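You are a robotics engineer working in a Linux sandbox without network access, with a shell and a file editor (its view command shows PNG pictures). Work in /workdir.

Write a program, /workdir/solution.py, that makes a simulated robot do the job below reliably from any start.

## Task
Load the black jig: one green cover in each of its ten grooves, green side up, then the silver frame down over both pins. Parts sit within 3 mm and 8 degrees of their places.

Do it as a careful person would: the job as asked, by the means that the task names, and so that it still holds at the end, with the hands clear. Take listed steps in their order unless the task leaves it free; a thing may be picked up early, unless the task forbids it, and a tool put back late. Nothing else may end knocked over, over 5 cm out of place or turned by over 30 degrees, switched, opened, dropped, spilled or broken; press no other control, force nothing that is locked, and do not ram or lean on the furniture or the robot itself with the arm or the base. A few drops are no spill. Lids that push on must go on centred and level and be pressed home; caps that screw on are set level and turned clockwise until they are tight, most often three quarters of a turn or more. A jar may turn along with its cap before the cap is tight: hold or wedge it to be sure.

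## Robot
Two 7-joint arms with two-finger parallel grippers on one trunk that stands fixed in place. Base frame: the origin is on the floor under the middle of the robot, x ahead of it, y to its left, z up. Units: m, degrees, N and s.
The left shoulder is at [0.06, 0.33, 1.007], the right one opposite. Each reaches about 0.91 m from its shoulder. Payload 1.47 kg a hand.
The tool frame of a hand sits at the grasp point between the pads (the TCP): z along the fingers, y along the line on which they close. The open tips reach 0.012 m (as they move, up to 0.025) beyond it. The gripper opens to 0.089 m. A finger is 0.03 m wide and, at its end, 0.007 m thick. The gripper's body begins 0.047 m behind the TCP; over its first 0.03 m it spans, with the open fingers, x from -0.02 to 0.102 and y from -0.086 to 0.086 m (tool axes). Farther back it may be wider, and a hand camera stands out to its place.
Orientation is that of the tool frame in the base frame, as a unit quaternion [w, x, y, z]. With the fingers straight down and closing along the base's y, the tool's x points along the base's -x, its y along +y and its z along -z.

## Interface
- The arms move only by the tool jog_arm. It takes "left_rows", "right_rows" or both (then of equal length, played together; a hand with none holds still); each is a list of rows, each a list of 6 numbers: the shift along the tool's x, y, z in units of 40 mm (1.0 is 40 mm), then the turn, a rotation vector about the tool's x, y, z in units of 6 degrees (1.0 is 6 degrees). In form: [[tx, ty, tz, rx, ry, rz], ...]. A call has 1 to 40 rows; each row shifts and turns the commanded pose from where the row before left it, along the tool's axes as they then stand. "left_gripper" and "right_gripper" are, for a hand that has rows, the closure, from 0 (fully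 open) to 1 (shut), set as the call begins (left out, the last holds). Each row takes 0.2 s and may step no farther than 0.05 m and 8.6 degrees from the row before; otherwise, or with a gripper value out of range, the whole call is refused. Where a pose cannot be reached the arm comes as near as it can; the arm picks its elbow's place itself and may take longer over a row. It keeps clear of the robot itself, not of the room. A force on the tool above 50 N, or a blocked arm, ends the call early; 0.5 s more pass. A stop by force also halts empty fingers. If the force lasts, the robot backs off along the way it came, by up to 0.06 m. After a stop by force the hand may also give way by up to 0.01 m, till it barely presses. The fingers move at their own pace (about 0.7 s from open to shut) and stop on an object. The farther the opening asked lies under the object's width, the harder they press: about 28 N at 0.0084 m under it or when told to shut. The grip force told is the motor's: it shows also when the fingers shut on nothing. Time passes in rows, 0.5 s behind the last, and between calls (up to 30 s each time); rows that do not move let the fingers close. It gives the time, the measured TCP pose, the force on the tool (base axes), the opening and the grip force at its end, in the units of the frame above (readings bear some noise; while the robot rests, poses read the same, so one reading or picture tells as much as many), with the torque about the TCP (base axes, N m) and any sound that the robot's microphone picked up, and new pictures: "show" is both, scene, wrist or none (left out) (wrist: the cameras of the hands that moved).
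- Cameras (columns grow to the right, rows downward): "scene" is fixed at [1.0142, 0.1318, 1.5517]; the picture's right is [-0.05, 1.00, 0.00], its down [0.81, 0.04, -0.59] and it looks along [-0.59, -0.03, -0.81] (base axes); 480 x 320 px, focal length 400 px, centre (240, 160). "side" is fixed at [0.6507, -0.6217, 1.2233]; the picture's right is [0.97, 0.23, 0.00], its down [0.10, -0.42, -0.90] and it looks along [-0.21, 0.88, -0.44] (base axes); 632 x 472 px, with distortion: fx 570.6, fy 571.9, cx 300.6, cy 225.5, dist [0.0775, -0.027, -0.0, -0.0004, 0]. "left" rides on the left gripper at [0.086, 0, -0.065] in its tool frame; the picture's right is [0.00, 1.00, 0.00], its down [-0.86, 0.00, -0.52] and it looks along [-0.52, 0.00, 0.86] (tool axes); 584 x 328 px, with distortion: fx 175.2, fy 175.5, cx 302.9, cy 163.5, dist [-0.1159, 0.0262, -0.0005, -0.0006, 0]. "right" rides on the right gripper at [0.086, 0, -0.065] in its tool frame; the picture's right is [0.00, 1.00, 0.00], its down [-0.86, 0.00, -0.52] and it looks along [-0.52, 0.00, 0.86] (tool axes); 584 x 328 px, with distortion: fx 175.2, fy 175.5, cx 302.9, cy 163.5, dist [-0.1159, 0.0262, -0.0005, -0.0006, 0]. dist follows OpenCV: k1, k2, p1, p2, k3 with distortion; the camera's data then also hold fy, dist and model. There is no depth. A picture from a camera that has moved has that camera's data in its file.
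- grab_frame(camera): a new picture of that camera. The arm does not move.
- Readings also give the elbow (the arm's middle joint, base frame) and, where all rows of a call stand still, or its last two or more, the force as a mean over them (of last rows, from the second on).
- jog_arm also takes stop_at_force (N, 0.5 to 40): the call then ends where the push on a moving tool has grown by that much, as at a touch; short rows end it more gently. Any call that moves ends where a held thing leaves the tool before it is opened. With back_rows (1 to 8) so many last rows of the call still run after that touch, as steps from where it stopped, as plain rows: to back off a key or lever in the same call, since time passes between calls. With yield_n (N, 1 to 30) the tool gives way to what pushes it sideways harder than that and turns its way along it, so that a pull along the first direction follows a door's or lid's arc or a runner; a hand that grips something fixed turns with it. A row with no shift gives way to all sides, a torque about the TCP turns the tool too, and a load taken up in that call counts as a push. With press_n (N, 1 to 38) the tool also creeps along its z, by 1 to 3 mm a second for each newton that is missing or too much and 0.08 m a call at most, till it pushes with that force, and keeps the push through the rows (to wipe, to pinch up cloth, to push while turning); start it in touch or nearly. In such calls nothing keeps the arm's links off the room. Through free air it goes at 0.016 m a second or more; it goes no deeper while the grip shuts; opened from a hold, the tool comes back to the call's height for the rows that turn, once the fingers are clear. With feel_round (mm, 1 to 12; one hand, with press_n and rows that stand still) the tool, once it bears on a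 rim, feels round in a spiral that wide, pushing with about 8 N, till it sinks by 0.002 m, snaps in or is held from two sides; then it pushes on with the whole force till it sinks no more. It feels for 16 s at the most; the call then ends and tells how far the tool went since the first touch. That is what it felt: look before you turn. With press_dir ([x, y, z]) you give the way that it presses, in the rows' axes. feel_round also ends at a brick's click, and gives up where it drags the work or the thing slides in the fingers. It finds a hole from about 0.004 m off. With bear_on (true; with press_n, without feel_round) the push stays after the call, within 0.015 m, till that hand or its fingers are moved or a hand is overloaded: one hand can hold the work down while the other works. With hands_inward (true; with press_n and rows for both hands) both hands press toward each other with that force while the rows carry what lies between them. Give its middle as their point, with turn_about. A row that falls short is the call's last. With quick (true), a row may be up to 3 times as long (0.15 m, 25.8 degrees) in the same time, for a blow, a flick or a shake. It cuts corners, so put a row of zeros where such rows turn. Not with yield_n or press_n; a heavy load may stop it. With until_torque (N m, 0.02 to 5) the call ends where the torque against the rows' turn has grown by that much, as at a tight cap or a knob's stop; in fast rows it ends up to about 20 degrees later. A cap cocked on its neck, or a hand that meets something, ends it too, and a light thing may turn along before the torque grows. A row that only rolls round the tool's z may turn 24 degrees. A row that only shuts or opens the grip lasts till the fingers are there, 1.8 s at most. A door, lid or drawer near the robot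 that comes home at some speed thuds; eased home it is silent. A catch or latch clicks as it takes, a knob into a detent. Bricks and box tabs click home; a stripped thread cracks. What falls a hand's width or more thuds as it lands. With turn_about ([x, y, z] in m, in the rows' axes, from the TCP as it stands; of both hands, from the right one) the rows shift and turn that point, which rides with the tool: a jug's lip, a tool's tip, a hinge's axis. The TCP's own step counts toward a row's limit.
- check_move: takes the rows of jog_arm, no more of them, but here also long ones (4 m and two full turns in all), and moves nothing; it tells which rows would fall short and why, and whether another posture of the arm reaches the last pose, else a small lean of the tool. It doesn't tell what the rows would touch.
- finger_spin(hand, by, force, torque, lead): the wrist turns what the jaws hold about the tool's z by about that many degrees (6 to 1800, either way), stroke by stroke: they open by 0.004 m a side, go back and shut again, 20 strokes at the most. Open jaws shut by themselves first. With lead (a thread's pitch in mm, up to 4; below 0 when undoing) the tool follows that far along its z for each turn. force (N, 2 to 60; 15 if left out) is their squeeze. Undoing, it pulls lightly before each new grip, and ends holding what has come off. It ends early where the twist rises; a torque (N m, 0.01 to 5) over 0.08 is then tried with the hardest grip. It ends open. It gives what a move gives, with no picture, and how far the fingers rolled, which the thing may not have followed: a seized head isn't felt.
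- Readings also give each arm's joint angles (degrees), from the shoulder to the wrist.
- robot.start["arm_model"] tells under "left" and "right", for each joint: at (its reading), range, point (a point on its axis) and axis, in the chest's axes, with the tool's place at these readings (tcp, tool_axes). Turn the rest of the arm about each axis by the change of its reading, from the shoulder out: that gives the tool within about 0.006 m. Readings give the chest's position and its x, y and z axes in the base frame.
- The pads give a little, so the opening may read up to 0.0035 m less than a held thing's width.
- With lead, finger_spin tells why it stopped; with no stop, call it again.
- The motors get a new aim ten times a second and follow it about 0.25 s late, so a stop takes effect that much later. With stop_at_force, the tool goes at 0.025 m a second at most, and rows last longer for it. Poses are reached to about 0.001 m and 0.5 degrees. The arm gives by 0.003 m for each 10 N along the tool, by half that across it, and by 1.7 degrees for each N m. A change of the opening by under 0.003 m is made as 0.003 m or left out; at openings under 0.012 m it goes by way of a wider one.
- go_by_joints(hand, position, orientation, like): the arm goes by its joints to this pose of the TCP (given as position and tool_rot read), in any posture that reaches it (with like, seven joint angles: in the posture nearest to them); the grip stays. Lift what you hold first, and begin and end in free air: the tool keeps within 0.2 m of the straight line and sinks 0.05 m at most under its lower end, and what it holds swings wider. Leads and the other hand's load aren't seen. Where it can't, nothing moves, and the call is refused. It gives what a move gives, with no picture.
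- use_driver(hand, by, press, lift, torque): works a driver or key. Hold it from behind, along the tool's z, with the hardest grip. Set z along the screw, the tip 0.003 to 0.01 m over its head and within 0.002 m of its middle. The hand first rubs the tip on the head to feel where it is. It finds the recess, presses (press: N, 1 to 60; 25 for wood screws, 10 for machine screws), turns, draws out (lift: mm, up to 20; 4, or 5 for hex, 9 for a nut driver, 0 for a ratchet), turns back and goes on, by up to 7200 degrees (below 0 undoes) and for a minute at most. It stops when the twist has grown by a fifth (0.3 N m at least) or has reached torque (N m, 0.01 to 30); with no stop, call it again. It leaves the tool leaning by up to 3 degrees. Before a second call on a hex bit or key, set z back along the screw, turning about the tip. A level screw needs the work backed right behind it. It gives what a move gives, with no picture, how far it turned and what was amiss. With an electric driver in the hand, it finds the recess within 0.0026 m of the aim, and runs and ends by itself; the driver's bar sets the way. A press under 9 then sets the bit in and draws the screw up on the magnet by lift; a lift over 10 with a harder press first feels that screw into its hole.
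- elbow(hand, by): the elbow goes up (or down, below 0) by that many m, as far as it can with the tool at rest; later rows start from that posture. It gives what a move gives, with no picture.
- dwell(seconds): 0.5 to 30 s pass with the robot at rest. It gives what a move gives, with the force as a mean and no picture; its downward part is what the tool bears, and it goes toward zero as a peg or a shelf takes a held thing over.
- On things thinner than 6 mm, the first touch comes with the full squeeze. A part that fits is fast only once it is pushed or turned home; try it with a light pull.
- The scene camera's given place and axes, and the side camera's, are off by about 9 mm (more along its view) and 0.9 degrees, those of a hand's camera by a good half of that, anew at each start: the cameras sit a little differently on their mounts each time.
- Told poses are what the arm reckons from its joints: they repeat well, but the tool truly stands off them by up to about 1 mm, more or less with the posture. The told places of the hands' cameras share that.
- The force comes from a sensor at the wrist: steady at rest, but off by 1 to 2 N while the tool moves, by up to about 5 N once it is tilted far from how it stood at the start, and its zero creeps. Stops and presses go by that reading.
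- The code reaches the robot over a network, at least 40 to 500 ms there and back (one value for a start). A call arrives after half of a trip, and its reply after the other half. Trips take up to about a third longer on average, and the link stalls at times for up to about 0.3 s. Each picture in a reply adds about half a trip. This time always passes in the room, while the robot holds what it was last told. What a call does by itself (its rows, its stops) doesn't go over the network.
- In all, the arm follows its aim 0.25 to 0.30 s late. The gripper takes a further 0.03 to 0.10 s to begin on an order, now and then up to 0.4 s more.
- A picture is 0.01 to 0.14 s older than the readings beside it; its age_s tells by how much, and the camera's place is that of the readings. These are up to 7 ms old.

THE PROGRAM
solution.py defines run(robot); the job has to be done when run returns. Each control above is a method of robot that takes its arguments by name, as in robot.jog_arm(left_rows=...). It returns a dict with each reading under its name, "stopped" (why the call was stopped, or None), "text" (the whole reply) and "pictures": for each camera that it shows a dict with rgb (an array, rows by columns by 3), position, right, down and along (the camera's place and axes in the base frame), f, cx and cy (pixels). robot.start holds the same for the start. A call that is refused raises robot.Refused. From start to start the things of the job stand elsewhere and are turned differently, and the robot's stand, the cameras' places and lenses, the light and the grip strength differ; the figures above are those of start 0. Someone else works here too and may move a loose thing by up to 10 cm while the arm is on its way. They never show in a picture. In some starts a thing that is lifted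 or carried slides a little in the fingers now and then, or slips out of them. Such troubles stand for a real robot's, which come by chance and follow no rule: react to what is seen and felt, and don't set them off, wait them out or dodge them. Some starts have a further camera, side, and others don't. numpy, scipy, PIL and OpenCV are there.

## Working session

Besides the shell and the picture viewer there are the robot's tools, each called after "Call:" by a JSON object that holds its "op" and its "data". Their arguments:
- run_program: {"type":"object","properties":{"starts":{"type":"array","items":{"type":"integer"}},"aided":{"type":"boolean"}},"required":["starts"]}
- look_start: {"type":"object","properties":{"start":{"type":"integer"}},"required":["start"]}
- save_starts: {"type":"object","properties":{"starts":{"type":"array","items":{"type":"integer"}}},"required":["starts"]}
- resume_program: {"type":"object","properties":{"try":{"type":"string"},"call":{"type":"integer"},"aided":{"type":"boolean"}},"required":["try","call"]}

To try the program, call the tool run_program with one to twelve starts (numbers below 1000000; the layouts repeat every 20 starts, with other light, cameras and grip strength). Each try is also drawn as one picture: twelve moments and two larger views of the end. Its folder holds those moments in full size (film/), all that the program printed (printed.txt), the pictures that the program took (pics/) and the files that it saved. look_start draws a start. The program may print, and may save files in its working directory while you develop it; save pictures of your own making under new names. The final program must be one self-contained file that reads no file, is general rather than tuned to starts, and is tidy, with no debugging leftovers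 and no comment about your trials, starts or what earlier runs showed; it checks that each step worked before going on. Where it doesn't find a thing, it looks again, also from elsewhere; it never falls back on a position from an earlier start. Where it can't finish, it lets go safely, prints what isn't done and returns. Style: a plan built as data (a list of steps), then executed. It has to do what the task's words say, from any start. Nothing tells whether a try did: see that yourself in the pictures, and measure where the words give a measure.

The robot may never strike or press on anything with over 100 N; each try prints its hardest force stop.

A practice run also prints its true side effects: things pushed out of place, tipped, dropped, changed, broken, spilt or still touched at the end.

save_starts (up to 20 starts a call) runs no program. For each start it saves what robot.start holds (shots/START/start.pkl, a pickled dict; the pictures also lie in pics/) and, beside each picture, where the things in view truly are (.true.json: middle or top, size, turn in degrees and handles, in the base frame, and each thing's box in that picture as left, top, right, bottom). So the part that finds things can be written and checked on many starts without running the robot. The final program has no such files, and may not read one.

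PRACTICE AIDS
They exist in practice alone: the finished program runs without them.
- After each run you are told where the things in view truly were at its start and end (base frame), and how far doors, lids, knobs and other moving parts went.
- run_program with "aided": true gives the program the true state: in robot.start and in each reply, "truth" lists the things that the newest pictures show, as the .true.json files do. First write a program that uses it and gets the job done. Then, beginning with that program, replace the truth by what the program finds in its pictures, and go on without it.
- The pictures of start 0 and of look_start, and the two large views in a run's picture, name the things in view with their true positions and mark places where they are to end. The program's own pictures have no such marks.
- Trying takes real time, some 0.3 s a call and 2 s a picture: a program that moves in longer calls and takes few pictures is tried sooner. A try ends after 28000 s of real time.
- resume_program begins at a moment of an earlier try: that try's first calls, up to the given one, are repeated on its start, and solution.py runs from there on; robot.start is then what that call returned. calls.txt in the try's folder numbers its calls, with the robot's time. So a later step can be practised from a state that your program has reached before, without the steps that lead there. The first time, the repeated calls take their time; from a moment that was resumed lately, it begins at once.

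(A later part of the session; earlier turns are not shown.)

Call:
{"op": "run_program", "data": {"starts": [85,86,87,88,89,90,91,92,93,94,95,96]}}

```text
start 85: the program ran to its end; ended at 508 s after 305 calls; force stops 0; side effects: none; picture: runs/036_start85/film.png
truly, at the start (base frame, m): black grooved jig middle [0.678, 0.104, 0.777], turned -91.0 degrees; green cover middle [0.577, 0.111, 0.774], turned -1.0 degrees; green cover middle [0.575, 0.071, 0.774], turned 1.0 degrees; green cover middle [0.574, 0.031, 0.774], turned 2.0 degrees; green cover middle [0.574, -0.01, 0.774], turned -1.0 degrees; green cover middle [0.573, -0.05, 0.774], turned -3.0 degrees; green cover middle [0.573, -0.09, 0.774], turned -1.0 degrees; green cover middle [0.572, -0.13, 0.774], turned 2.0 degrees; green cover middle [0.571, -0.169, 0.774], turned -1.0 degrees; green cover middle [0.571, -0.209, 0.774], turned -3.0 degrees; green cover middle [0.571, -0.25, 0.774], turned -3.0 degrees; hold-down frame middle [0.703, -0.158, 0.764], turned 86.0 degrees; ribbed cover rest middle [0.573, -0.07, 0.766], turned -91.0 degrees
truly, at the end (base frame, m): black grooved jig middle [0.67, 0.172, 0.777], turned -90.0 degrees; green cover middle [0.67, 0.238, 0.776], turned 0.0 degrees; green cover middle [0.671, 0.224, 0.776], turned 1.0 degrees; green cover middle [0.67, 0.209, 0.776], turned 0.0 degrees; green cover middle [0.671, 0.194, 0.776], turned 0.0 degrees; green cover middle [0.67, 0.179, 0.776], turned -1.0 degrees; green cover middle [0.671, 0.164, 0.776], turned 0.0 degrees; green cover middle [0.671, 0.15, 0.776], turned 1.0 degrees; green cover middle [0.67, 0.135, 0.776], turned -1.0 degrees; green cover middle [0.671, 0.12, 0.776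], turned -1.0 degrees; green cover middle [0.671, 0.105, 0.776], turned -1.0 degrees; hold-down frame middle [0.67, 0.172, 0.782], turned 90.0 degrees
truly, parts that move: roller wheel turns from 0 (shut) to 360 (open) degrees: 0.4 at the start, 0.4 to 0.4 on the way, 0.4 at the end; press ram slides from 0 (shut) to 28 (open) mm: 0 at the start, 0 to 0 on the way, 0 at the end; press lever turns from 0 (shut) to 80 (open) degrees: -0 at the start, -0 to -0 on the way, -0 at the end; plus-one key slides from 0 (shut) to 2 (open) mm: -0 at the start, -0 to -0 on the way, -0 at the end; clear key slides from 0 (shut) to 2 (open) mm: -0 at the start, -0 to -0 on the way, -0 at the end; top small drawer unit drawer slides from 0 (shut) to 315 (open) mm: 0 at the start, 0 to 0 on the way, 0 at the end
Done: ten covers are seated and the frame is down over both pins.

start 86: the program ran to its end; ended at 483 s after 304 calls; force stops 0; side effects: none; picture: runs/036_start86/film.png
truly, at the start (base frame, m): black grooved jig middle [0.75, 0.18, 0.777], turned -90.0 degrees; green cover middle [0.629, 0.281, 0.774], turned -2.0 degrees; green cover middle [0.626, 0.241, 0.774], turned 0.0 degrees; green cover middle [0.624, 0.201, 0.774], turned 0.0 degrees; green cover middle [0.623, 0.16, 0.774], turned -2.0 degrees; green cover middle [0.621, 0.12, 0.774], turned -5.0 degrees; green cover middle [0.621, 0.08, 0.774], turned -2.0 degrees; green cover middle [0.619, 0.04, 0.774], turned 0.0 degrees; green cover middle [0.618, 0.001, 0.774], turned -2.0 degrees; green cover middle [0.616, -0.039, 0.774], turned -4.0 degrees; green cover middle [0.615, -0.08, 0.774], turned -5.0 degrees; hold-down frame middle [0.745, -0.042, 0.764], turned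 -110.0 degrees; ribbed cover rest middle [0.621, 0.101, 0.766], turned -92.0 degrees
truly, at the end (base frame, m): black grooved jig middle [0.75, 0.18, 0.777], turned -90.0 degrees; green cover middle [0.75, 0.247, 0.776], turned -1.0 degrees; green cover middle [0.75, 0.232, 0.776], turned 1.0 degrees; green cover middle [0.75, 0.217, 0.776], turned 0.0 degrees; green cover middle [0.75, 0.202, 0.776], turned 0.0 degrees; green cover middle [0.75, 0.187, 0.776], turned -1.0 degrees; green cover middle [0.75, 0.173, 0.776], turned 0.0 degrees; green cover middle [0.75, 0.158, 0.776], turned 0.0 degrees; green cover middle [0.751, 0.143, 0.776], turned 0.0 degrees; green cover middle [0.75, 0.129, 0.776], turned 0.0 degrees; green cover middle [0.751, 0.113, 0.776], turned 0.0 degrees; hold-down frame middle [0.751, 0.181, 0.782], turned -90.0 degrees
truly, parts that move: press lever turns from 0 (shut) to 80 (open) degrees: -0 at the start, -0 to -0 on the way, -0 at the end; roller wheel turns from 0 (shut) to 360 (open) degrees: 0.4 at the start, 0.4 to 0.4 on the way, 0.4 at the end; press ram slides from 0 (shut) to 28 (open) mm: 0 at the start, 0 to 0 on the way, 0 at the end; clear key slides from 0 (shut) to 2 (open) mm: -0 at the start, -0 to -0 on the way, -0 at the end; plus-one key slides from 0 (shut) to 2 (open) mm: -0 at the start, -0 to -0 on the way, -0 at the end; top small drawer unit drawer slides from 0 (shut) to 315 (open) mm: 0 at the start, 0 to 0 on the way, 0 at the end
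Done: ten covers are seated and the frame is down over both pins.

start 87: the program ran to its end; ended at 528 s after 303 calls; force stops 0; side effects: none; picture: runs/036_start87/film.png
truly, at the start (base frame, m): black grooved jig middle [0.65, 0.03, 0.777], turned -90.0 degrees; green cover middle [0.524, 0.075, 0.774], turned 5.0 degrees; green cover middle [0.525, 0.035, 0.774], turned 7.0 degrees; green cover middle [0.528, -0.005, 0.774], turned 7.0 degrees; green cover middle [0.532, -0.046, 0.774], turned 4.0 degrees; green cover middle [0.534, -0.086, 0.774], turned 2.0 degrees; green cover middle [0.539, -0.126, 0.774], turned 4.0 degrees; green cover middle [0.541, -0.166, 0.774], turned 7.0 degrees; green cover middle [0.544, -0.205, 0.774], turned 4.0 degrees; green cover middle [0.547, -0.245, 0.774], turned 2.0 degrees; green cover middle [0.551, -0.286, 0.774], turned 2.0 degrees; hold-down frame middle [0.696, -0.224, 0.764], turned -80.0 degrees; ribbed cover rest middle [0.537, -0.106, 0.766], turned -86.0 degrees; press lever middle [0.859, -0.22, 1.078], turned to -0.0 degrees (shut 0.0, open 80.0); plastic cover middle [0.748, 0.28, 0.776], turned -90.0 degrees; press ram middle [0.87, -0.18, 0.875], slid to 0.0 (shut 0.0, open 0.028)
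truly, at the end (base frame, m): black grooved jig middle [0.65, 0.03, 0.777], turned -90.0 degrees; green cover middle [0.651, 0.097, 0.776], turned 0.0 degrees; green cover middle [0.651, 0.082, 0.776], turned 0.0 degrees; green cover middle [0.65, 0.067, 0.776], turned 0.0 degrees; green cover middle [0.651, 0.052, 0.776], turned -1.0 degrees; green cover middle [0.649, 0.038, 0.776], turned 0.0 degrees; green cover middle [0.65, 0.023, 0.776], turned 0.0 degrees; green cover middle [0.65, 0.007, 0.776], turned 0.0 degrees; green cover middle [0.651, -0.007, 0.776], turned 1.0 degrees; green cover middle [0.65, -0.021, 0.776], turned 0.0 degrees; green cover middle [0.651, -0.037, 0.776], turned -1.0 degrees; hold-down frame middle [0.65, 0.03, 0.782], turned 90.0 degrees
truly, parts that move: press lever turns from 0 (shut) to 80 (open) degrees: -0 at the start, -0 to -0 on the way, -0 at the end; press ram slides from 0 (shut) to 28 (open) mm: 0 at the start, 0 to 0 on the way, 0 at the end; roller wheel turns from 0 (shut) to 360 (open) degrees: 0.4 at the start, 0.4 to 0.4 on the way, 0.4 at the end; clear key slides from 0 (shut) to 2 (open) mm: -0 at the start, -0 to -0 on the way, -0 at the end; plus-one key slides from 0 (shut) to 2 (open) mm: -0 at the start, -0 to -0 on the way, -0 at the end; top small drawer unit drawer slides from 0 (shut) to 315 (open) mm: 0 at the start, 0 to 0 on the way, 0 at the end
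Done: ten covers are seated and the frame is down over both pins.

start 88: the program ran to its end; ended at 537 s after 321 calls; force stops 0; side effects: none; picture: runs/036_start88/film.png
truly, at the start (base frame, m): black grooved jig middle [0.6, 0.23, 0.777], turned -90.0 degrees; green cover middle [0.492, 0.326, 0.774], turned -1.0 degrees; green cover middle [0.489, 0.286, 0.774], turned 1.0 degrees; green cover middle [0.488, 0.246, 0.774], turned 1.0 degrees; green cover middle [0.488, 0.205, 0.774], turned -2.0 degrees; green cover middle [0.486, 0.165, 0.774], turned -4.0 degrees; green cover middle [0.487, 0.124, 0.774], turned -2.0 degrees; green cover middle [0.485, 0.084, 0.774], turned 1.0 degrees; green cover middle [0.484, 0.046, 0.774], turned -2.0 degrees; green cover middle [0.483, 0.005, 0.774], turned -3.0 degrees; green cover middle [0.483, -0.035, 0.774], turned -4.0 degrees; hold-down frame middle [0.597, 0.016, 0.764], turned -90.0 degrees; ribbed cover rest middle [0.487, 0.145, 0.766], turned -92.0 degrees; press lever middle [0.809, -0.02, 1.078], turned to -0.0 degrees (shut 0.0, open 80.0); plastic cover middle [0.698, 0.48, 0.776], turned -90.0 degrees; hand roller middle [0.71, 0.262, 0.772], turned -90.0 degrees
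truly, at the end (base frame, m): black grooved jig middle [0.6, 0.23, 0.777], turned -90.0 degrees; green cover middle [0.601, 0.296, 0.776], turned -1.0 degrees; green cover middle [0.6, 0.281, 0.776], turned 0.0 degrees; green cover middle [0.601, 0.267, 0.776], turned 0.0 degrees; green cover middle [0.6, 0.252, 0.776], turned 1.0 degrees; green cover middle [0.599, 0.237, 0.776], turned 0.0 degrees; green cover middle [0.599, 0.222, 0.776], turned 0.0 degrees; green cover middle [0.6, 0.208, 0.776], turned 0.0 degrees; green cover middle [0.6, 0.193, 0.776], turned 0.0 degrees; green cover middle [0.6, 0.178, 0.776], turned 0.0 degrees; green cover middle [0.6, 0.163, 0.776], turned 0.0 degrees; hold-down frame middle [0.601, 0.23, 0.782], turned -90.0 degrees; plastic cover middle [0.698, 0.48, 0.776], turned -90.0 degrees; plastic cover middle [0.713, 0.48, 0.776], turned -90.0 degrees; plastic cover middle [0.728, 0.48, 0.776], turned -90.0 degrees; plastic cover middle [0.699, 0.644, 0.776], turned -94.0 degrees
truly, parts that move: press lever turns from 0 (shut) to 80 (open) degrees: -0 at the start, -0 to -0 on the way, -0 at the end; press ram slides from 0 (shut) to 28 (open) mm: 0 at the start, 0 to 0 on the way, 0 at the end; roller wheel turns from 0 (shut) to 360 (open) degrees: 0.4 at the start, 0.4 to 0.4 on the way, 0.4 at the end; clear key slides from 0 (shut) to 2 (open) mm: -0 at the start, -0 to -0 on the way, -0 at the end; plus-one key slides from 0 (shut) to 2 (open) mm: -0 at the start, -0 to -0 on the way, -0 at the end
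Done: ten covers are seated and the frame is down over both pins.

start 89: the program ran to its end; ended at 544 s after 307 calls; force stops 0; side effects: none; picture: runs/036_start89/film.png
truly, at the start (base frame, m): black grooved jig middle [0.627, 0.216, 0.777], turned -95.0 degrees; green cover middle [0.523, 0.394, 0.774], turned -7.0 degrees; green cover middle [0.517, 0.355, 0.774], turned -5.0 degrees; green cover middle [0.511, 0.315, 0.774], turned -5.0 degrees; green cover middle [0.507, 0.274, 0.774], turned -8.0 degrees; green cover middle [0.501, 0.235, 0.774], turned -10.0 degrees; green cover middle [0.498, 0.195, 0.774], turned -8.0 degrees; green cover middle [0.492, 0.155, 0.774], turned -5.0 degrees; green cover middle [0.487, 0.117, 0.774], turned -8.0 degrees; green cover middle [0.482, 0.077, 0.774], turned -9.0 degrees; green cover middle [0.477, 0.036, 0.774], turned -10.0 degrees; hold-down frame middle [0.643, -0.049, 0.764], turned 71.0 degrees; press lever middle [0.809, -0.02, 1.078], turned to -0.0 degrees (shut 0.0, open 80.0); ribbed cover rest middle [0.5, 0.215, 0.766], turned -98.0 degrees; plastic cover middle [0.698, 0.48, 0.776], turned -90.0 degrees; press ram middle [0.82, 0.02, 0.875], slid to 0.0 (shut 0.0, open 0.028)
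truly, at the end (base frame, m): black grooved jig middle [0.627, 0.216, 0.777], turned -95.0 degrees; green cover middle [0.634, 0.282, 0.776], turned -5.0 degrees; green cover middle [0.631, 0.267, 0.776], turned -6.0 degrees; green cover middle [0.63, 0.253, 0.776], turned -5.0 degrees; green cover middle [0.629, 0.238, 0.776], turned -5.0 degrees; green cover middle [0.628, 0.223, 0.776], turned -5.0 degrees; green cover middle [0.626, 0.208, 0.776], turned -6.0 degrees; green cover middle [0.625, 0.194, 0.776], turned -5.0 degrees; green cover middle [0.624, 0.179, 0.776], turned -5.0 degrees; green cover middle [0.622, 0.164, 0.776], turned -5.0 degrees; green cover middle [0.621, 0.15, 0.776], turned -5.0 degrees; hold-down frame middle [0.628, 0.216, 0.782], turned 84.0 degrees; ribbed cover rest middle [0.5, 0.215, 0.766], turned -98.0 degrees; plastic cover middle [0.698, 0.48, 0.776], turned -90.0 degrees; plastic cover middle [0.713, 0.48, 0.776], turned -90.0 degrees; plastic cover middle [0.699, 0.644, 0.776], turned -94.0 degrees
truly, parts that move: press lever turns from 0 (shut) to 80 (open) degrees: -0 at the start, -0 to -0 on the way, -0 at the end; press ram slides from 0 (shut) to 28 (open) mm: 0 at the start, 0 to 0 on the way, 0 at the end; roller wheel turns from 0 (shut) to 360 (open) degrees: 0.4 at the start, 0.4 to 0.4 on the way, 0.4 at the end; clear key slides from 0 (shut) to 2 (open) mm: -0 at the start, -0 to -0 on the way, -0 at the end; plus-one key slides from 0 (shut) to 2 (open) mm: -0 at the start, -0 to -0 on the way, -0 at the end; top small drawer unit drawer slides from 0 (shut) to 315 (open) mm: 0 at the start, 0 to 0 on the way, 0 at the end
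Done: ten covers are seated and the frame is down over both pins.

start 90: the program ran to its end; ended at 548 s after 317 calls; force stops 0; side effects: none; picture: runs/036_start90/film.png
truly, at the start (base frame, m): black grooved jig middle [0.65, 0.13, 0.777], turned -90.0 degrees; green cover middle [0.522, 0.238, 0.774], turned 3.0 degrees; green cover middle [0.523, 0.198, 0.774], turned 5.0 degrees; green cover middle [0.524, 0.158, 0.774], turned 5.0 degrees; green cover middle [0.527, 0.117, 0.774], turned 3.0 degrees; green cover middle [0.529, 0.077, 0.774], turned 1.0 degrees; green cover middle [0.533, 0.037, 0.774], turned 3.0 degrees; green cover middle [0.534, -0.003, 0.774], turned 6.0 degrees; green cover middle [0.536, -0.042, 0.774], turned 3.0 degrees; green cover middle [0.538, -0.082, 0.774], turned 1.0 degrees; green cover middle [0.541, -0.123, 0.774], turned 1.0 degrees; hold-down frame middle [0.675, -0.118, 0.764], turned -62.0 degrees; ribbed cover rest middle [0.531, 0.057, 0.766], turned -87.0 degrees; press lever middle [0.859, -0.12, 1.078], turned to -0.0 degrees (shut 0.0, open 80.0); roller wheel middle [0.76, 0.1, 0.775], turned to 0.4 degrees (shut 0.0, open 360.0); press ram middle [0.87, -0.08, 0.875], slid to 0.0 (shut 0.0, open 0.028)
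truly, at the end (base frame, m): black grooved jig middle [0.65, 0.13, 0.777], turned -90.0 degrees; green cover middle [0.651, 0.196, 0.776], turned 0.0 degrees; green cover middle [0.65, 0.182, 0.776], turned 0.0 degrees; green cover middle [0.65, 0.167, 0.776], turned 1.0 degrees; green cover middle [0.65, 0.152, 0.776], turned 0.0 degrees; green cover middle [0.651, 0.138, 0.776], turned 0.0 degrees; green cover middle [0.65, 0.122, 0.776], turned 0.0 degrees; green cover middle [0.651, 0.108, 0.776], turned 0.0 degrees; green cover middle [0.65, 0.093, 0.776], turned 0.0 degrees; green cover middle [0.65, 0.078, 0.776], turned -1.0 degrees; green cover middle [0.651, 0.063, 0.776], turned 0.0 degrees; hold-down frame middle [0.65, 0.131, 0.782], turned -90.0 degrees
truly, parts that move: press lever turns from 0 (shut) to 80 (open) degrees: -0 at the start, -0 to -0 on the way, -0 at the end; roller wheel turns from 0 (shut) to 360 (open) degrees: 0.4 at the start, 0.4 to 0.4 on the way, 0.4 at the end; press ram slides from 0 (shut) to 28 (open) mm: 0 at the start, 0 to 0 on the way, 0 at the end; clear key slides from 0 (shut) to 2 (open) mm: -0 at the start, -0 to -0 on the way, -0 at the end; plus-one key slides from 0 (shut) to 2 (open) mm: -0 at the start, -0 to -0 on the way, -0 at the end
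Done: ten covers are seated and the frame is down over both pins.

start 91: the program ran to its end; ended at 753 s after 360 calls; force stops 0; side effects: none; picture: runs/036_start91/film.png
truly, at the start (base frame, m): black grooved jig middle [0.7, 0.13, 0.777], turned -90.0 degrees; green cover middle [0.611, 0.201, 0.774], turned -4.0 degrees; green cover middle [0.607, 0.161, 0.774], turned -2.0 degrees; green cover middle [0.603, 0.121, 0.774], turned -2.0 degrees; green cover middle [0.601, 0.08, 0.774], turned -4.0 degrees; green cover middle [0.598, 0.04, 0.774], turned -7.0 degrees; green cover middle [0.596, 0.0, 0.774], turned -4.0 degrees; green cover middle [0.592, -0.04, 0.774], turned -2.0 degrees; green cover middle [0.589, -0.078, 0.774], turned -5.0 degrees; green cover middle [0.586, -0.119, 0.774], turned -6.0 degrees; green cover middle [0.584, -0.16, 0.774], turned -7.0 degrees; hold-down frame middle [0.702, -0.084, 0.764], turned -91.0 degrees; ribbed cover rest middle [0.597, 0.021, 0.766], turned -95.0 degrees
truly, at the end (base frame, m): black grooved jig middle [0.745, 0.199, 0.777], turned -88.0 degrees; green cover middle [0.743, 0.266, 0.776], turned 2.0 degrees; green cover middle [0.743, 0.252, 0.776], turned 2.0 degrees; green cover middle [0.743, 0.236, 0.776], turned 2.0 degrees; green cover middle [0.743, 0.222, 0.776], turned 2.0 degrees; green cover middle [0.745, 0.207, 0.776], turned 2.0 degrees; green cover middle [0.744, 0.192, 0.776], turned 2.0 degrees; green cover middle [0.746, 0.177, 0.776], turned 1.0 degrees; green cover middle [0.746, 0.162, 0.776], turned 2.0 degrees; green cover middle [0.747, 0.148, 0.776], turned 2.0 degrees; green cover middle [0.748, 0.133, 0.776], turned 2.0 degrees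; hold-down frame middle [0.746, 0.199, 0.782], turned -88.0 degrees
truly, parts that move: roller wheel turns from 0 (shut) to 360 (open) degrees: 0.4 at the start, 0.4 to 0.4 on the way, 0.4 at the end; press ram slides from 0 (shut) to 28 (open) mm: 0 at the start, 0 to 0 on the way, 0 at the end; press lever turns from 0 (shut) to 80 (open) degrees: -0 at the start, -0 to -0 on the way, -0 at the end; clear key slides from 0 (shut) to 2 (open) mm: -0 at the start, -0 to -0 on the way, -0 at the end; plus-one key slides from 0 (shut) to 2 (open) mm: -0 at the start, -0 to -0 on the way, -0 at the end
calibrate the left hand: the left camera's pictures of the jig do not agree
Done: ten covers are seated and the frame is down over both pins.

start 92: the program ran to its end; ended at 550 s after 321 calls; force stops 0; side effects: none; picture: runs/036_start92/film.png
truly, at the start (base frame, m): black grooved jig middle [0.7, 0.03, 0.777], turned -90.0 degrees; green cover middle [0.601, 0.068, 0.774], turned 1.0 degrees; green cover middle [0.599, 0.028, 0.774], turned 3.0 degrees; green cover middle [0.6, -0.012, 0.774], turned 3.0 degrees; green cover middle [0.601, -0.053, 0.774], turned 0.0 degrees; green cover middle [0.601, -0.093, 0.774], turned -2.0 degrees; green cover middle [0.602, -0.134, 0.774], turned 0.0 degrees; green cover middle [0.602, -0.174, 0.774], turned 3.0 degrees; green cover middle [0.602, -0.213, 0.774], turned 0.0 degrees; green cover middle [0.603, -0.253, 0.774], turned -1.0 degrees; green cover middle [0.604, -0.294, 0.774], turned -2.0 degrees; hold-down frame middle [0.71, -0.2, 0.764], turned -90.0 degrees; ribbed cover rest middle [0.602, -0.113, 0.766], turned -90.0 degrees
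truly, at the end (base frame, m): black grooved jig middle [0.7, 0.03, 0.777], turned -90.0 degrees; green cover middle [0.699, 0.097, 0.776], turned 0.0 degrees; green cover middle [0.7, 0.082, 0.776], turned 0.0 degrees; green cover middle [0.699, 0.067, 0.776], turned 0.0 degrees; green cover middle [0.701, 0.053, 0.776], turned 0.0 degrees; green cover middle [0.699, 0.037, 0.776], turned -1.0 degrees; green cover middle [0.701, 0.022, 0.776], turned 0.0 degrees; green cover middle [0.7, 0.008, 0.776], turned 0.0 degrees; green cover middle [0.7, -0.007, 0.776], turned 0.0 degrees; green cover middle [0.7, -0.022, 0.776], turned 0.0 degrees; green cover middle [0.701, -0.037, 0.776], turned 0.0 degrees; hold-down frame middle [0.7, 0.031, 0.782], turned -90.0 degrees
truly, parts that move: roller wheel turns from 0 (shut) to 360 (open) degrees: 0.4 at the start, 0.4 to 0.4 on the way, 0.4 at the end; press ram slides from 0 (shut) to 28 (open) mm: 0 at the start, 0 to 0 on the way, 0 at the end; press lever turns from 0 (shut) to 80 (open) degrees: -0 at the start, -0 to -0 on the way, -0 at the end; clear key slides from 0 (shut) to 2 (open) mm: -0 at the start, -0 to -0 on the way, -0 at the end; plus-one key slides from 0 (shut) to 2 (open) mm: -0 at the start, -0 to -0 on the way, -0 at the end
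Done: ten covers are seated and the frame is down over both pins.

start 93: the program ran to its end; ended at 543 s after 300 calls; force stops 0; side effects: none; picture: runs/036_start93/film.png
truly, at the start (base frame, m): black grooved jig middle [0.702, 0.3, 0.777], turned 106.0 degrees; green cover middle [0.559, 0.369, 0.774], turned 3.0 degrees; green cover middle [0.559, 0.329, 0.774], turned 5.0 degrees; green cover middle [0.561, 0.289, 0.774], turned 5.0 degrees; green cover middle [0.564, 0.248, 0.774], turned 3.0 degrees; green cover middle [0.565, 0.208, 0.774], turned 0.0 degrees; green cover middle [0.569, 0.168, 0.774], turned 3.0 degrees; green cover middle [0.57, 0.128, 0.774], turned 5.0 degrees; green cover middle [0.572, 0.089, 0.774], turned 3.0 degrees; green cover middle [0.574, 0.049, 0.774], turned 1.0 degrees; green cover middle [0.577, 0.008, 0.774], turned 0.0 degrees; hold-down frame middle [0.744, 0.057, 0.764], turned -114.0 degrees; ribbed cover rest middle [0.567, 0.188, 0.766], turned -87.0 degrees; plastic cover middle [0.798, 0.48, 0.776], turned -90.0 degrees; plastic cover middle [0.813, 0.48, 0.776], turned -90.0 degrees
truly, at the end (base frame, m): black grooved jig middle [0.702, 0.3, 0.777], turned 106.0 degrees; green cover middle [0.684, 0.364, 0.776], turned 16.0 degrees; green cover middle [0.688, 0.349, 0.776], turned 16.0 degrees; green cover middle [0.692, 0.335, 0.776], turned 16.0 degrees; green cover middle [0.696, 0.321, 0.776], turned 16.0 degrees; green cover middle [0.7, 0.307, 0.776], turned 16.0 degrees; green cover middle [0.705, 0.293, 0.776], turned 16.0 degrees; green cover middle [0.709, 0.279, 0.776], turned 16.0 degrees; green cover middle [0.713, 0.264, 0.776], turned 16.0 degrees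; green cover middle [0.717, 0.251, 0.776], turned 16.0 degrees; green cover middle [0.722, 0.236, 0.776], turned 16.0 degrees; hold-down frame middle [0.703, 0.3, 0.782], turned -74.0 degrees; ribbed cover rest middle [0.567, 0.188, 0.766], turned -87.0 degrees
truly, parts that move: press lever turns from 0 (shut) to 80 (open) degrees: -0 at the start, -0 to -0 on the way, -0 at the end; press ram slides from 0 (shut) to 28 (open) mm: 0 at the start, 0 to 0 on the way, 0 at the end; roller wheel turns from 0 (shut) to 360 (open) degrees: 0.4 at the start, 0.4 to 0.4 on the way, 0.4 at the end; clear key slides from 0 (shut) to 2 (open) mm: -0 at the start, -0 to -0 on the way, -0 at the end; plus-one key slides from 0 (shut) to 2 (open) mm: -0 at the start, -0 to -0 on the way, -0 at the end
Done: ten covers are seated and the frame is down over both pins.

start 94: the program ran to its end; ended at 535 s after 316 calls; force stops 0; side effects: none; picture: runs/036_start94/film.png
truly, at the start (base frame, m): black grooved jig middle [0.75, 0.18, 0.777], turned -90.0 degrees; green cover middle [0.604, 0.304, 0.774], turned 0.0 degrees; green cover middle [0.602, 0.265, 0.774], turned 2.0 degrees; green cover middle [0.602, 0.224, 0.774], turned 3.0 degrees; green cover middle [0.603, 0.183, 0.774], turned 0.0 degrees; green cover middle [0.602, 0.143, 0.774], turned -2.0 degrees; green cover middle [0.604, 0.103, 0.774], turned 0.0 degrees; green cover middle [0.603, 0.063, 0.774], turned 3.0 degrees; green cover middle [0.603, 0.024, 0.774], turned 0.0 degrees; green cover middle [0.603, -0.016, 0.774], turned -2.0 degrees; green cover middle [0.604, -0.057, 0.774], turned -2.0 degrees; hold-down frame middle [0.773, -0.082, 0.764], turned -90.0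 degrees; ribbed cover rest middle [0.603, 0.124, 0.766], turned -90.0 degrees
truly, at the end (base frame, m): black grooved jig middle [0.75, 0.18, 0.777], turned -90.0 degrees; green cover middle [0.751, 0.246, 0.776], turned 0.0 degrees; green cover middle [0.75, 0.231, 0.776], turned 0.0 degrees; green cover middle [0.75, 0.217, 0.776], turned 0.0 degrees; green cover middle [0.751, 0.202, 0.776], turned 0.0 degrees; green cover middle [0.751, 0.187, 0.776], turned 0.0 degrees; green cover middle [0.75, 0.173, 0.776], turned -1.0 degrees; green cover middle [0.751, 0.158, 0.776], turned 0.0 degrees; green cover middle [0.75, 0.143, 0.776], turned -1.0 degrees; green cover middle [0.75, 0.128, 0.776], turned 0.0 degrees; green cover middle [0.75, 0.113, 0.776], turned 0.0 degrees; hold-down frame middle [0.751, 0.18, 0.782], turned -90.0 degrees
truly, parts that move: press lever turns from 0 (shut) to 80 (open) degrees: -0 at the start, -0 to -0 on the way, -0 at the end; press ram slides from 0 (shut) to 28 (open) mm: 0 at the start, 0 to 0 on the way, 0 at the end; roller wheel turns from 0 (shut) to 360 (open) degrees: 0.4 at the start, 0.4 to 0.4 on the way, 0.4 at the end; clear key slides from 0 (shut) to 2 (open) mm: -0 at the start, -0 to -0 on the way, -0 at the end; plus-one key slides from 0 (shut) to 2 (open) mm: -0 at the start, -0 to -0 on the way, -0 at the end
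Done: ten covers are seated and the frame is down over both pins.

start 95: the program ran to its end; ended at 711 s after 323 calls; force stops 0; side effects: none; picture: runs/036_start95/film.png
truly, at the start (base frame, m): black grooved jig middle [0.603, 0.191, 0.777], turned 108.0 degrees; green cover middle [0.471, 0.114, 0.774], turned -1.0 degrees; green cover middle [0.468, 0.075, 0.774], turned 1.0 degrees; green cover middle [0.467, 0.034, 0.774], turned 1.0 degrees; green cover middle [0.467, -0.007, 0.774], turned -1.0 degrees; green cover middle [0.466, -0.047, 0.774], turned -4.0 degrees; green cover middle [0.467, -0.087, 0.774], turned -1.0 degrees; green cover middle [0.465, -0.127, 0.774], turned 1.0 degrees; green cover middle [0.464, -0.166, 0.774], turned -1.0 degrees; green cover middle [0.463, -0.206, 0.774], turned -3.0 degrees; green cover middle [0.464, -0.247, 0.774], turned -4.0 degrees; hold-down frame middle [0.566, -0.04, 0.764], turned -96.0 degrees; ribbed cover rest middle [0.466, -0.066, 0.766], turned -91.0 degrees; press lever middle [0.809, -0.17, 1.078], turned to -0.0 degrees (shut 0.0, open 80.0); plastic cover middle [0.698, 0.33, 0.776], turned -90.0 degrees; plastic cover middle [0.713, 0.33, 0.776], turned -90.0 degrees
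truly, at the end (base frame, m): black grooved jig middle [0.603, 0.191, 0.777], turned 108.0 degrees; green cover middle [0.583, 0.255, 0.776], turned 18.0 degrees; green cover middle [0.588, 0.241, 0.776], turned 17.0 degrees; green cover middle [0.592, 0.226, 0.776], turned 17.0 degrees; green cover middle [0.596, 0.212, 0.776], turned 17.0 degrees; green cover middle [0.601, 0.198, 0.776], turned 17.0 degrees; green cover middle [0.606, 0.184, 0.776], turned 17.0 degrees; green cover middle [0.61, 0.17, 0.776], turned 17.0 degrees; green cover middle [0.615, 0.156, 0.776], turned 18.0 degrees; green cover middle [0.618, 0.141, 0.776], turned 17.0 degrees; green cover middle [0.624, 0.127, 0.776], turned 17.0 degrees; hold-down frame middle [0.603, 0.191, 0.782], turned -72.0 degrees; plastic cover middle [0.699, 0.494, 0.776], turned -94.0 degrees; plastic cover middle [0.713, 0.492, 0.776], turned -94.0 degrees; plastic cover middle [0.728, 0.491, 0.776], turned -94.0 degrees; plastic cover middle [0.698, 0.33, 0.776], turned -90.0 degrees
truly, parts that move: press lever turns from 0 (shut) to 80 (open) degrees: -0 at the start, -0 to -0 on the way, -0 at the end; roller wheel turns from 0 (shut) to 360 (open) degrees: 0.4 at the start, 0.4 to 0.4 on the way, 0.4 at the end; press ram slides from 0 (shut) to 28 (open) mm: 0 at the start, 0 to 0 on the way, 0 at the end; clear key slides from 0 (shut) to 2 (open) mm: -0 at the start, -0 to -0 on the way, -0 at the end; plus-one key slides from 0 (shut) to 2 (open) mm: -0 at the start, -0 to -0 on the way, -0 at the end
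Done: ten covers are seated and the frame is down over both pins.

start 96: the program ran to its end; ended at 650 s after 345 calls; force stops 0; side effects: none; picture: runs/036_start96/film.png
truly, at the start (base frame, m): black grooved jig middle [0.589, 0.001, 0.777], turned -84.0 degrees; green cover middle [0.487, 0.125, 0.774], turned -4.0 degrees; green cover middle [0.482, 0.085, 0.774], turned -2.0 degrees; green cover middle [0.479, 0.045, 0.774], turned -2.0 degrees; green cover middle [0.477, 0.004, 0.774], turned -4.0 degrees; green cover middle [0.473, -0.036, 0.774], turned -7.0 degrees; green cover middle [0.472, -0.076, 0.774], turned -4.0 degrees; green cover middle [0.468, -0.116, 0.774], turned -2.0 degrees; green cover middle [0.465, -0.154, 0.774], turned -5.0 degrees; green cover middle [0.462, -0.195, 0.774], turned -6.0 degrees; green cover middle [0.46, -0.235, 0.774], turned -7.0 degrees; hold-down frame middle [0.61, -0.231, 0.764], turned 61.0 degrees; ribbed cover rest middle [0.473, -0.055, 0.766], turned -95.0 degrees; hand roller middle [0.71, 0.062, 0.772], turned -90.0 degrees; plastic cover middle [0.698, 0.28, 0.776], turned -90.0 degrees; press lever middle [0.809, -0.22, 1.078], turned to -0.0 degrees (shut 0.0, open 80.0)
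truly, at the end (base frame, m): black grooved jig middle [0.625, 0.09, 0.777], turned -83.0 degrees; green cover middle [0.616, 0.156, 0.776], turned 7.0 degrees; green cover middle [0.619, 0.141, 0.776], turned 7.0 degrees; green cover middle [0.62, 0.127, 0.776], turned 7.0 degrees; green cover middle [0.622, 0.112, 0.776], turned 7.0 degrees; green cover middle [0.626, 0.098, 0.776], turned 6.0 degrees; green cover middle [0.627, 0.083, 0.776], turned 7.0 degrees; green cover middle [0.627, 0.068, 0.776], turned 7.0 degrees; green cover middle [0.629, 0.053, 0.776], turned 7.0 degrees; green cover middle [0.632, 0.039, 0.776], turned 8.0 degrees; green cover middle [0.634, 0.024, 0.776], turned 7.0 degrees; hold-down frame middle [0.625, 0.09, 0.782], turned 97.0 degrees
truly, parts that move: press lever turns from 0 (shut) to 80 (open) degrees: -0 at the start, -0 to -0 on the way, -0 at the end; roller wheel turns from 0 (shut) to 360 (open) degrees: 0.4 at the start, 0.4 to 0.4 on the way, 0.4 at the end; press ram slides from 0 (shut) to 28 (open) mm: 0 at the start, 0 to 0 on the way, 0 at the end; clear key slides from 0 (shut) to 2 (open) mm: -0 at the start, -0 to -0 on the way, -0 at the end; plus-one key slides from 0 (shut) to 2 (open) mm: -0 at the start, -0 to -0 on the way, -0 at the end
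calibrate the left hand: the bench was not felt where it was seen
Done: ten covers are seated and the frame is down over both pins.
```

```bash
cd /workdir; md5sum solution.py sol_v7_clean.py runs/036_start85/solution.py; cat > t48.py <<'EOF'
import numpy as np
# true end poses as printed by run_program: jig (x,y,yaw), covers (x,y,yaw), frame (x,y,yaw); mm
E={85:((670,172,-90),[(670,238,0),(671,224,1),(670,209,0),(671,194,0),(670,179,-1),(671,164,0),(671,150,1),(670,135,-1),(671,120,-1),(671,105,-1)],(670,172,90)),
86:((750,180,-90),[(750,247,-1),(750,232,1),(750,217,0),(750,202,0),(750,187,-1),(750,173,0),(750,158,0),(751,143,0),(750,129,0),(751,113,0)],(751,181,-90)),
87:((650,30,-90),[(651,97,0),(651,82,0),(650,67,0),(651,52,-1),(649,38,0),(650,23,0),(650,7,0),(651,-7,1),(650,-21,0),(651,-37,-1)],(650,30,90)),
88:((600,230,-90),[(601,296,-1),(600,281,0),(601,267,0),(600,252,1),(599,237,0),(599,222,0),(600,208,0),(600,193,0),(600,178,0),(600,163,0)],(601,230,-90)),
89:((627,216,-95),[(634,282,-5),(631,267,-6),(630,253,-5),(629,238,-5),(628,223,-5),(626,208,-6),(625,194,-5),(624,179,-5),(622,164,-5),(621,150,-5)],(628,216,84)),
90:((650,130,-90),[(651,196,0),(650,182,0),(650,167,1),(650,152,0),(651,138,0),(650,122,0),(651,108,0),(650,93,0),(650,78,-1),(651,63,0)],(650,131,-90)),
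91:((745,199,-88),[(743,266,2),(743,252,2),(743,236,2),(743,222,2),(745,207,2),(744,192,2),(746,177,1),(746,162,2),(747,148,2),(748,133,2)],(746,199,-88)),
92:((700,30,-90),[(699,97,0),(700,82,0),(699,67,0),(701,53,0),(699,37,-1),(701,22,0),(700,8,0),(700,-7,0),(700,-22,0),(701,-37,0)],(700,31,-90)),
93:((702,300,106),[(684,364,16),(688,349,16),(692,335,16),(696,321,16),(700,307,16),(705,293,16),(709,279,16),(713,264,16),(717,251,16),(722,236,16)],(703,300,-74)),
94:((750,180,-90),[(751,246,0),(750,231,0),(750,217,0),(751,202,0),(751,187,0),(750,173,-1),(751,158,0),(750,143,-1),(750,128,0),(750,113,0)],(751,180,-90)),
95:((603,191,108),[(583,255,18),(588,241,17),(592,226,17),(596,212,17),(601,198,17),(606,184,17),(610,170,17),(615,156,18),(618,141,17),(624,127,17)],(603,191,-72)),
96:((625,90,-83),[(616,156,7),(619,141,7),(620,127,7),(622,112,7),(626,98,6),(627,83,7),(627,68,7),(629,53,7),(632,39,8),(634,24,7)],(625,90,97))}
w=lambda a:abs((a+90)%180-90)
for s,(j,cs,f) in E.items():
    u=np.array([np.cos(np.radians(j[2])),np.sin(np.radians(j[2]))]); G=np.array(j[:2])+np.outer((np.arange(10)-4.5)*14.8,u)
    d=np.linalg.norm(np.array(cs)[:,None,:2]-G,axis=2)
    print(s,'grooves',len(set(d.argmin(1))),'worst cover %.1f mm %d deg'%(d.min(1).max(),max(w(c[2]-j[2]-90) for c in cs)),'frame %.1f mm %d deg'%(np.hypot(f[0]-j[0],f[1]-j[1]),w(f[2]-j[2])))
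EOF
python3 t48.py
```

```text
b0ddd037bf8bffbca6d3127e93aad6ca  solution.py
b0ddd037bf8bffbca6d3127e93aad6ca  sol_v7_clean.py
b0ddd037bf8bffbca6d3127e93aad6ca  runs/036_start85/solution.py
85 grooves 10 worst cover 1.2 mm 1 deg frame 0.0 mm 0 deg
86 grooves 10 worst cover 1.1 mm 1 deg frame 1.4 mm 0 deg
87 grooves 10 worst cover 1.2 mm 1 deg frame 0.0 mm 0 deg
88 grooves 10 worst cover 1.2 mm 1 deg frame 1.0 mm 0 deg
89 grooves 10 worst cover 1.2 mm 1 deg frame 1.0 mm 1 deg
90 grooves 10 worst cover 1.2 mm 1 deg frame 1.0 mm 0 deg
91 grooves 10 worst cover 1.5 mm 1 deg frame 1.0 mm 0 deg
92 grooves 10 worst cover 1.3 mm 1 deg frame 1.0 mm 0 deg
93 grooves 10 worst cover 1.6 mm 0 deg frame 1.0 mm 0 deg
94 grooves 10 worst cover 1.2 mm 1 deg frame 1.0 mm 0 deg
95 grooves 10 worst cover 1.2 mm 1 deg frame 0.0 mm 0 deg
96 grooves 10 worst cover 2.0 mm 1 deg frame 0.0 mm 0 deg
```

View /workdir/runs/036_start96/film.png

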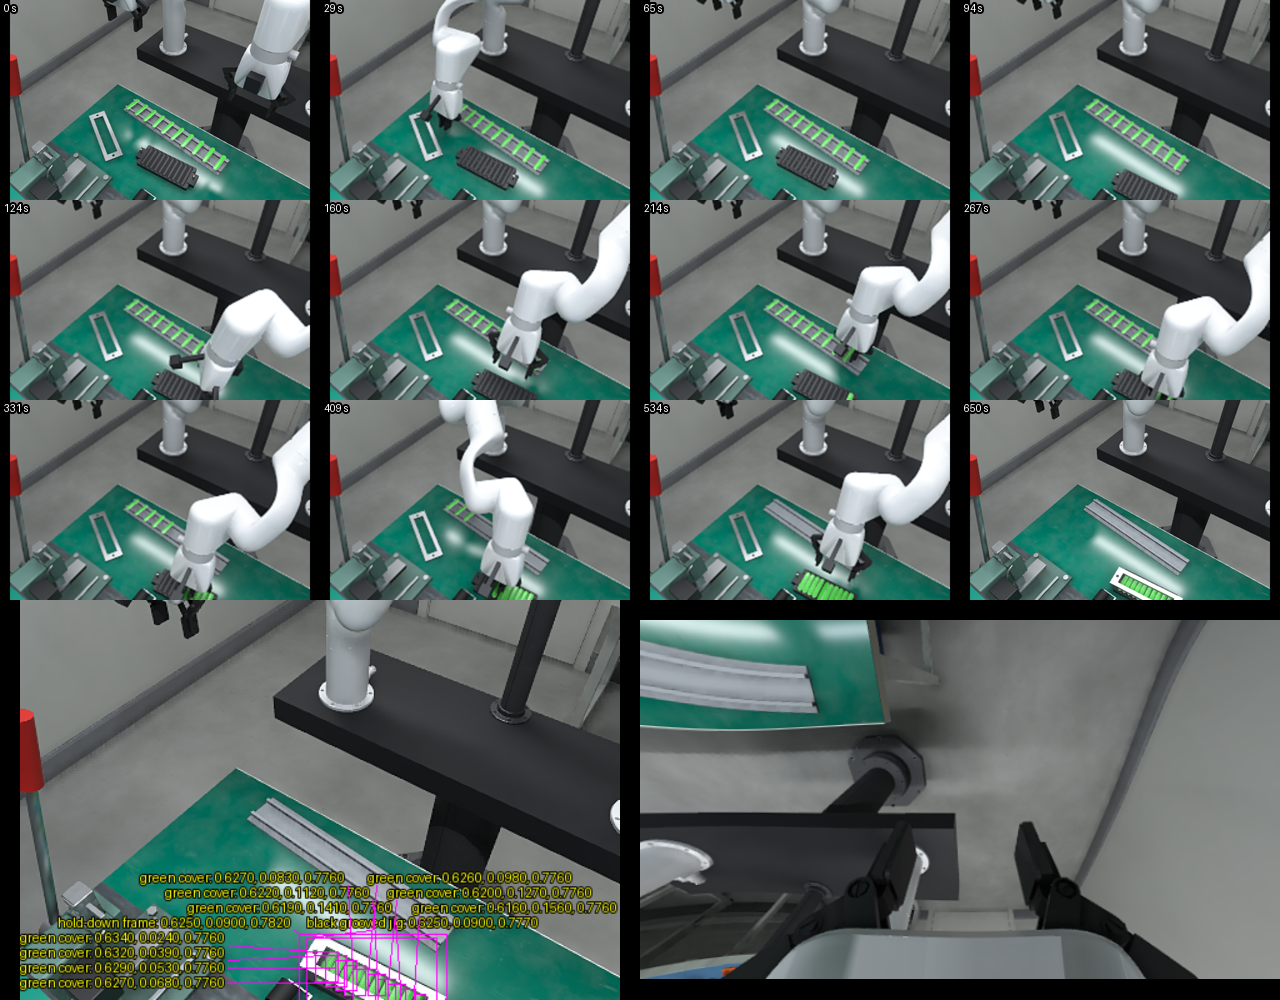

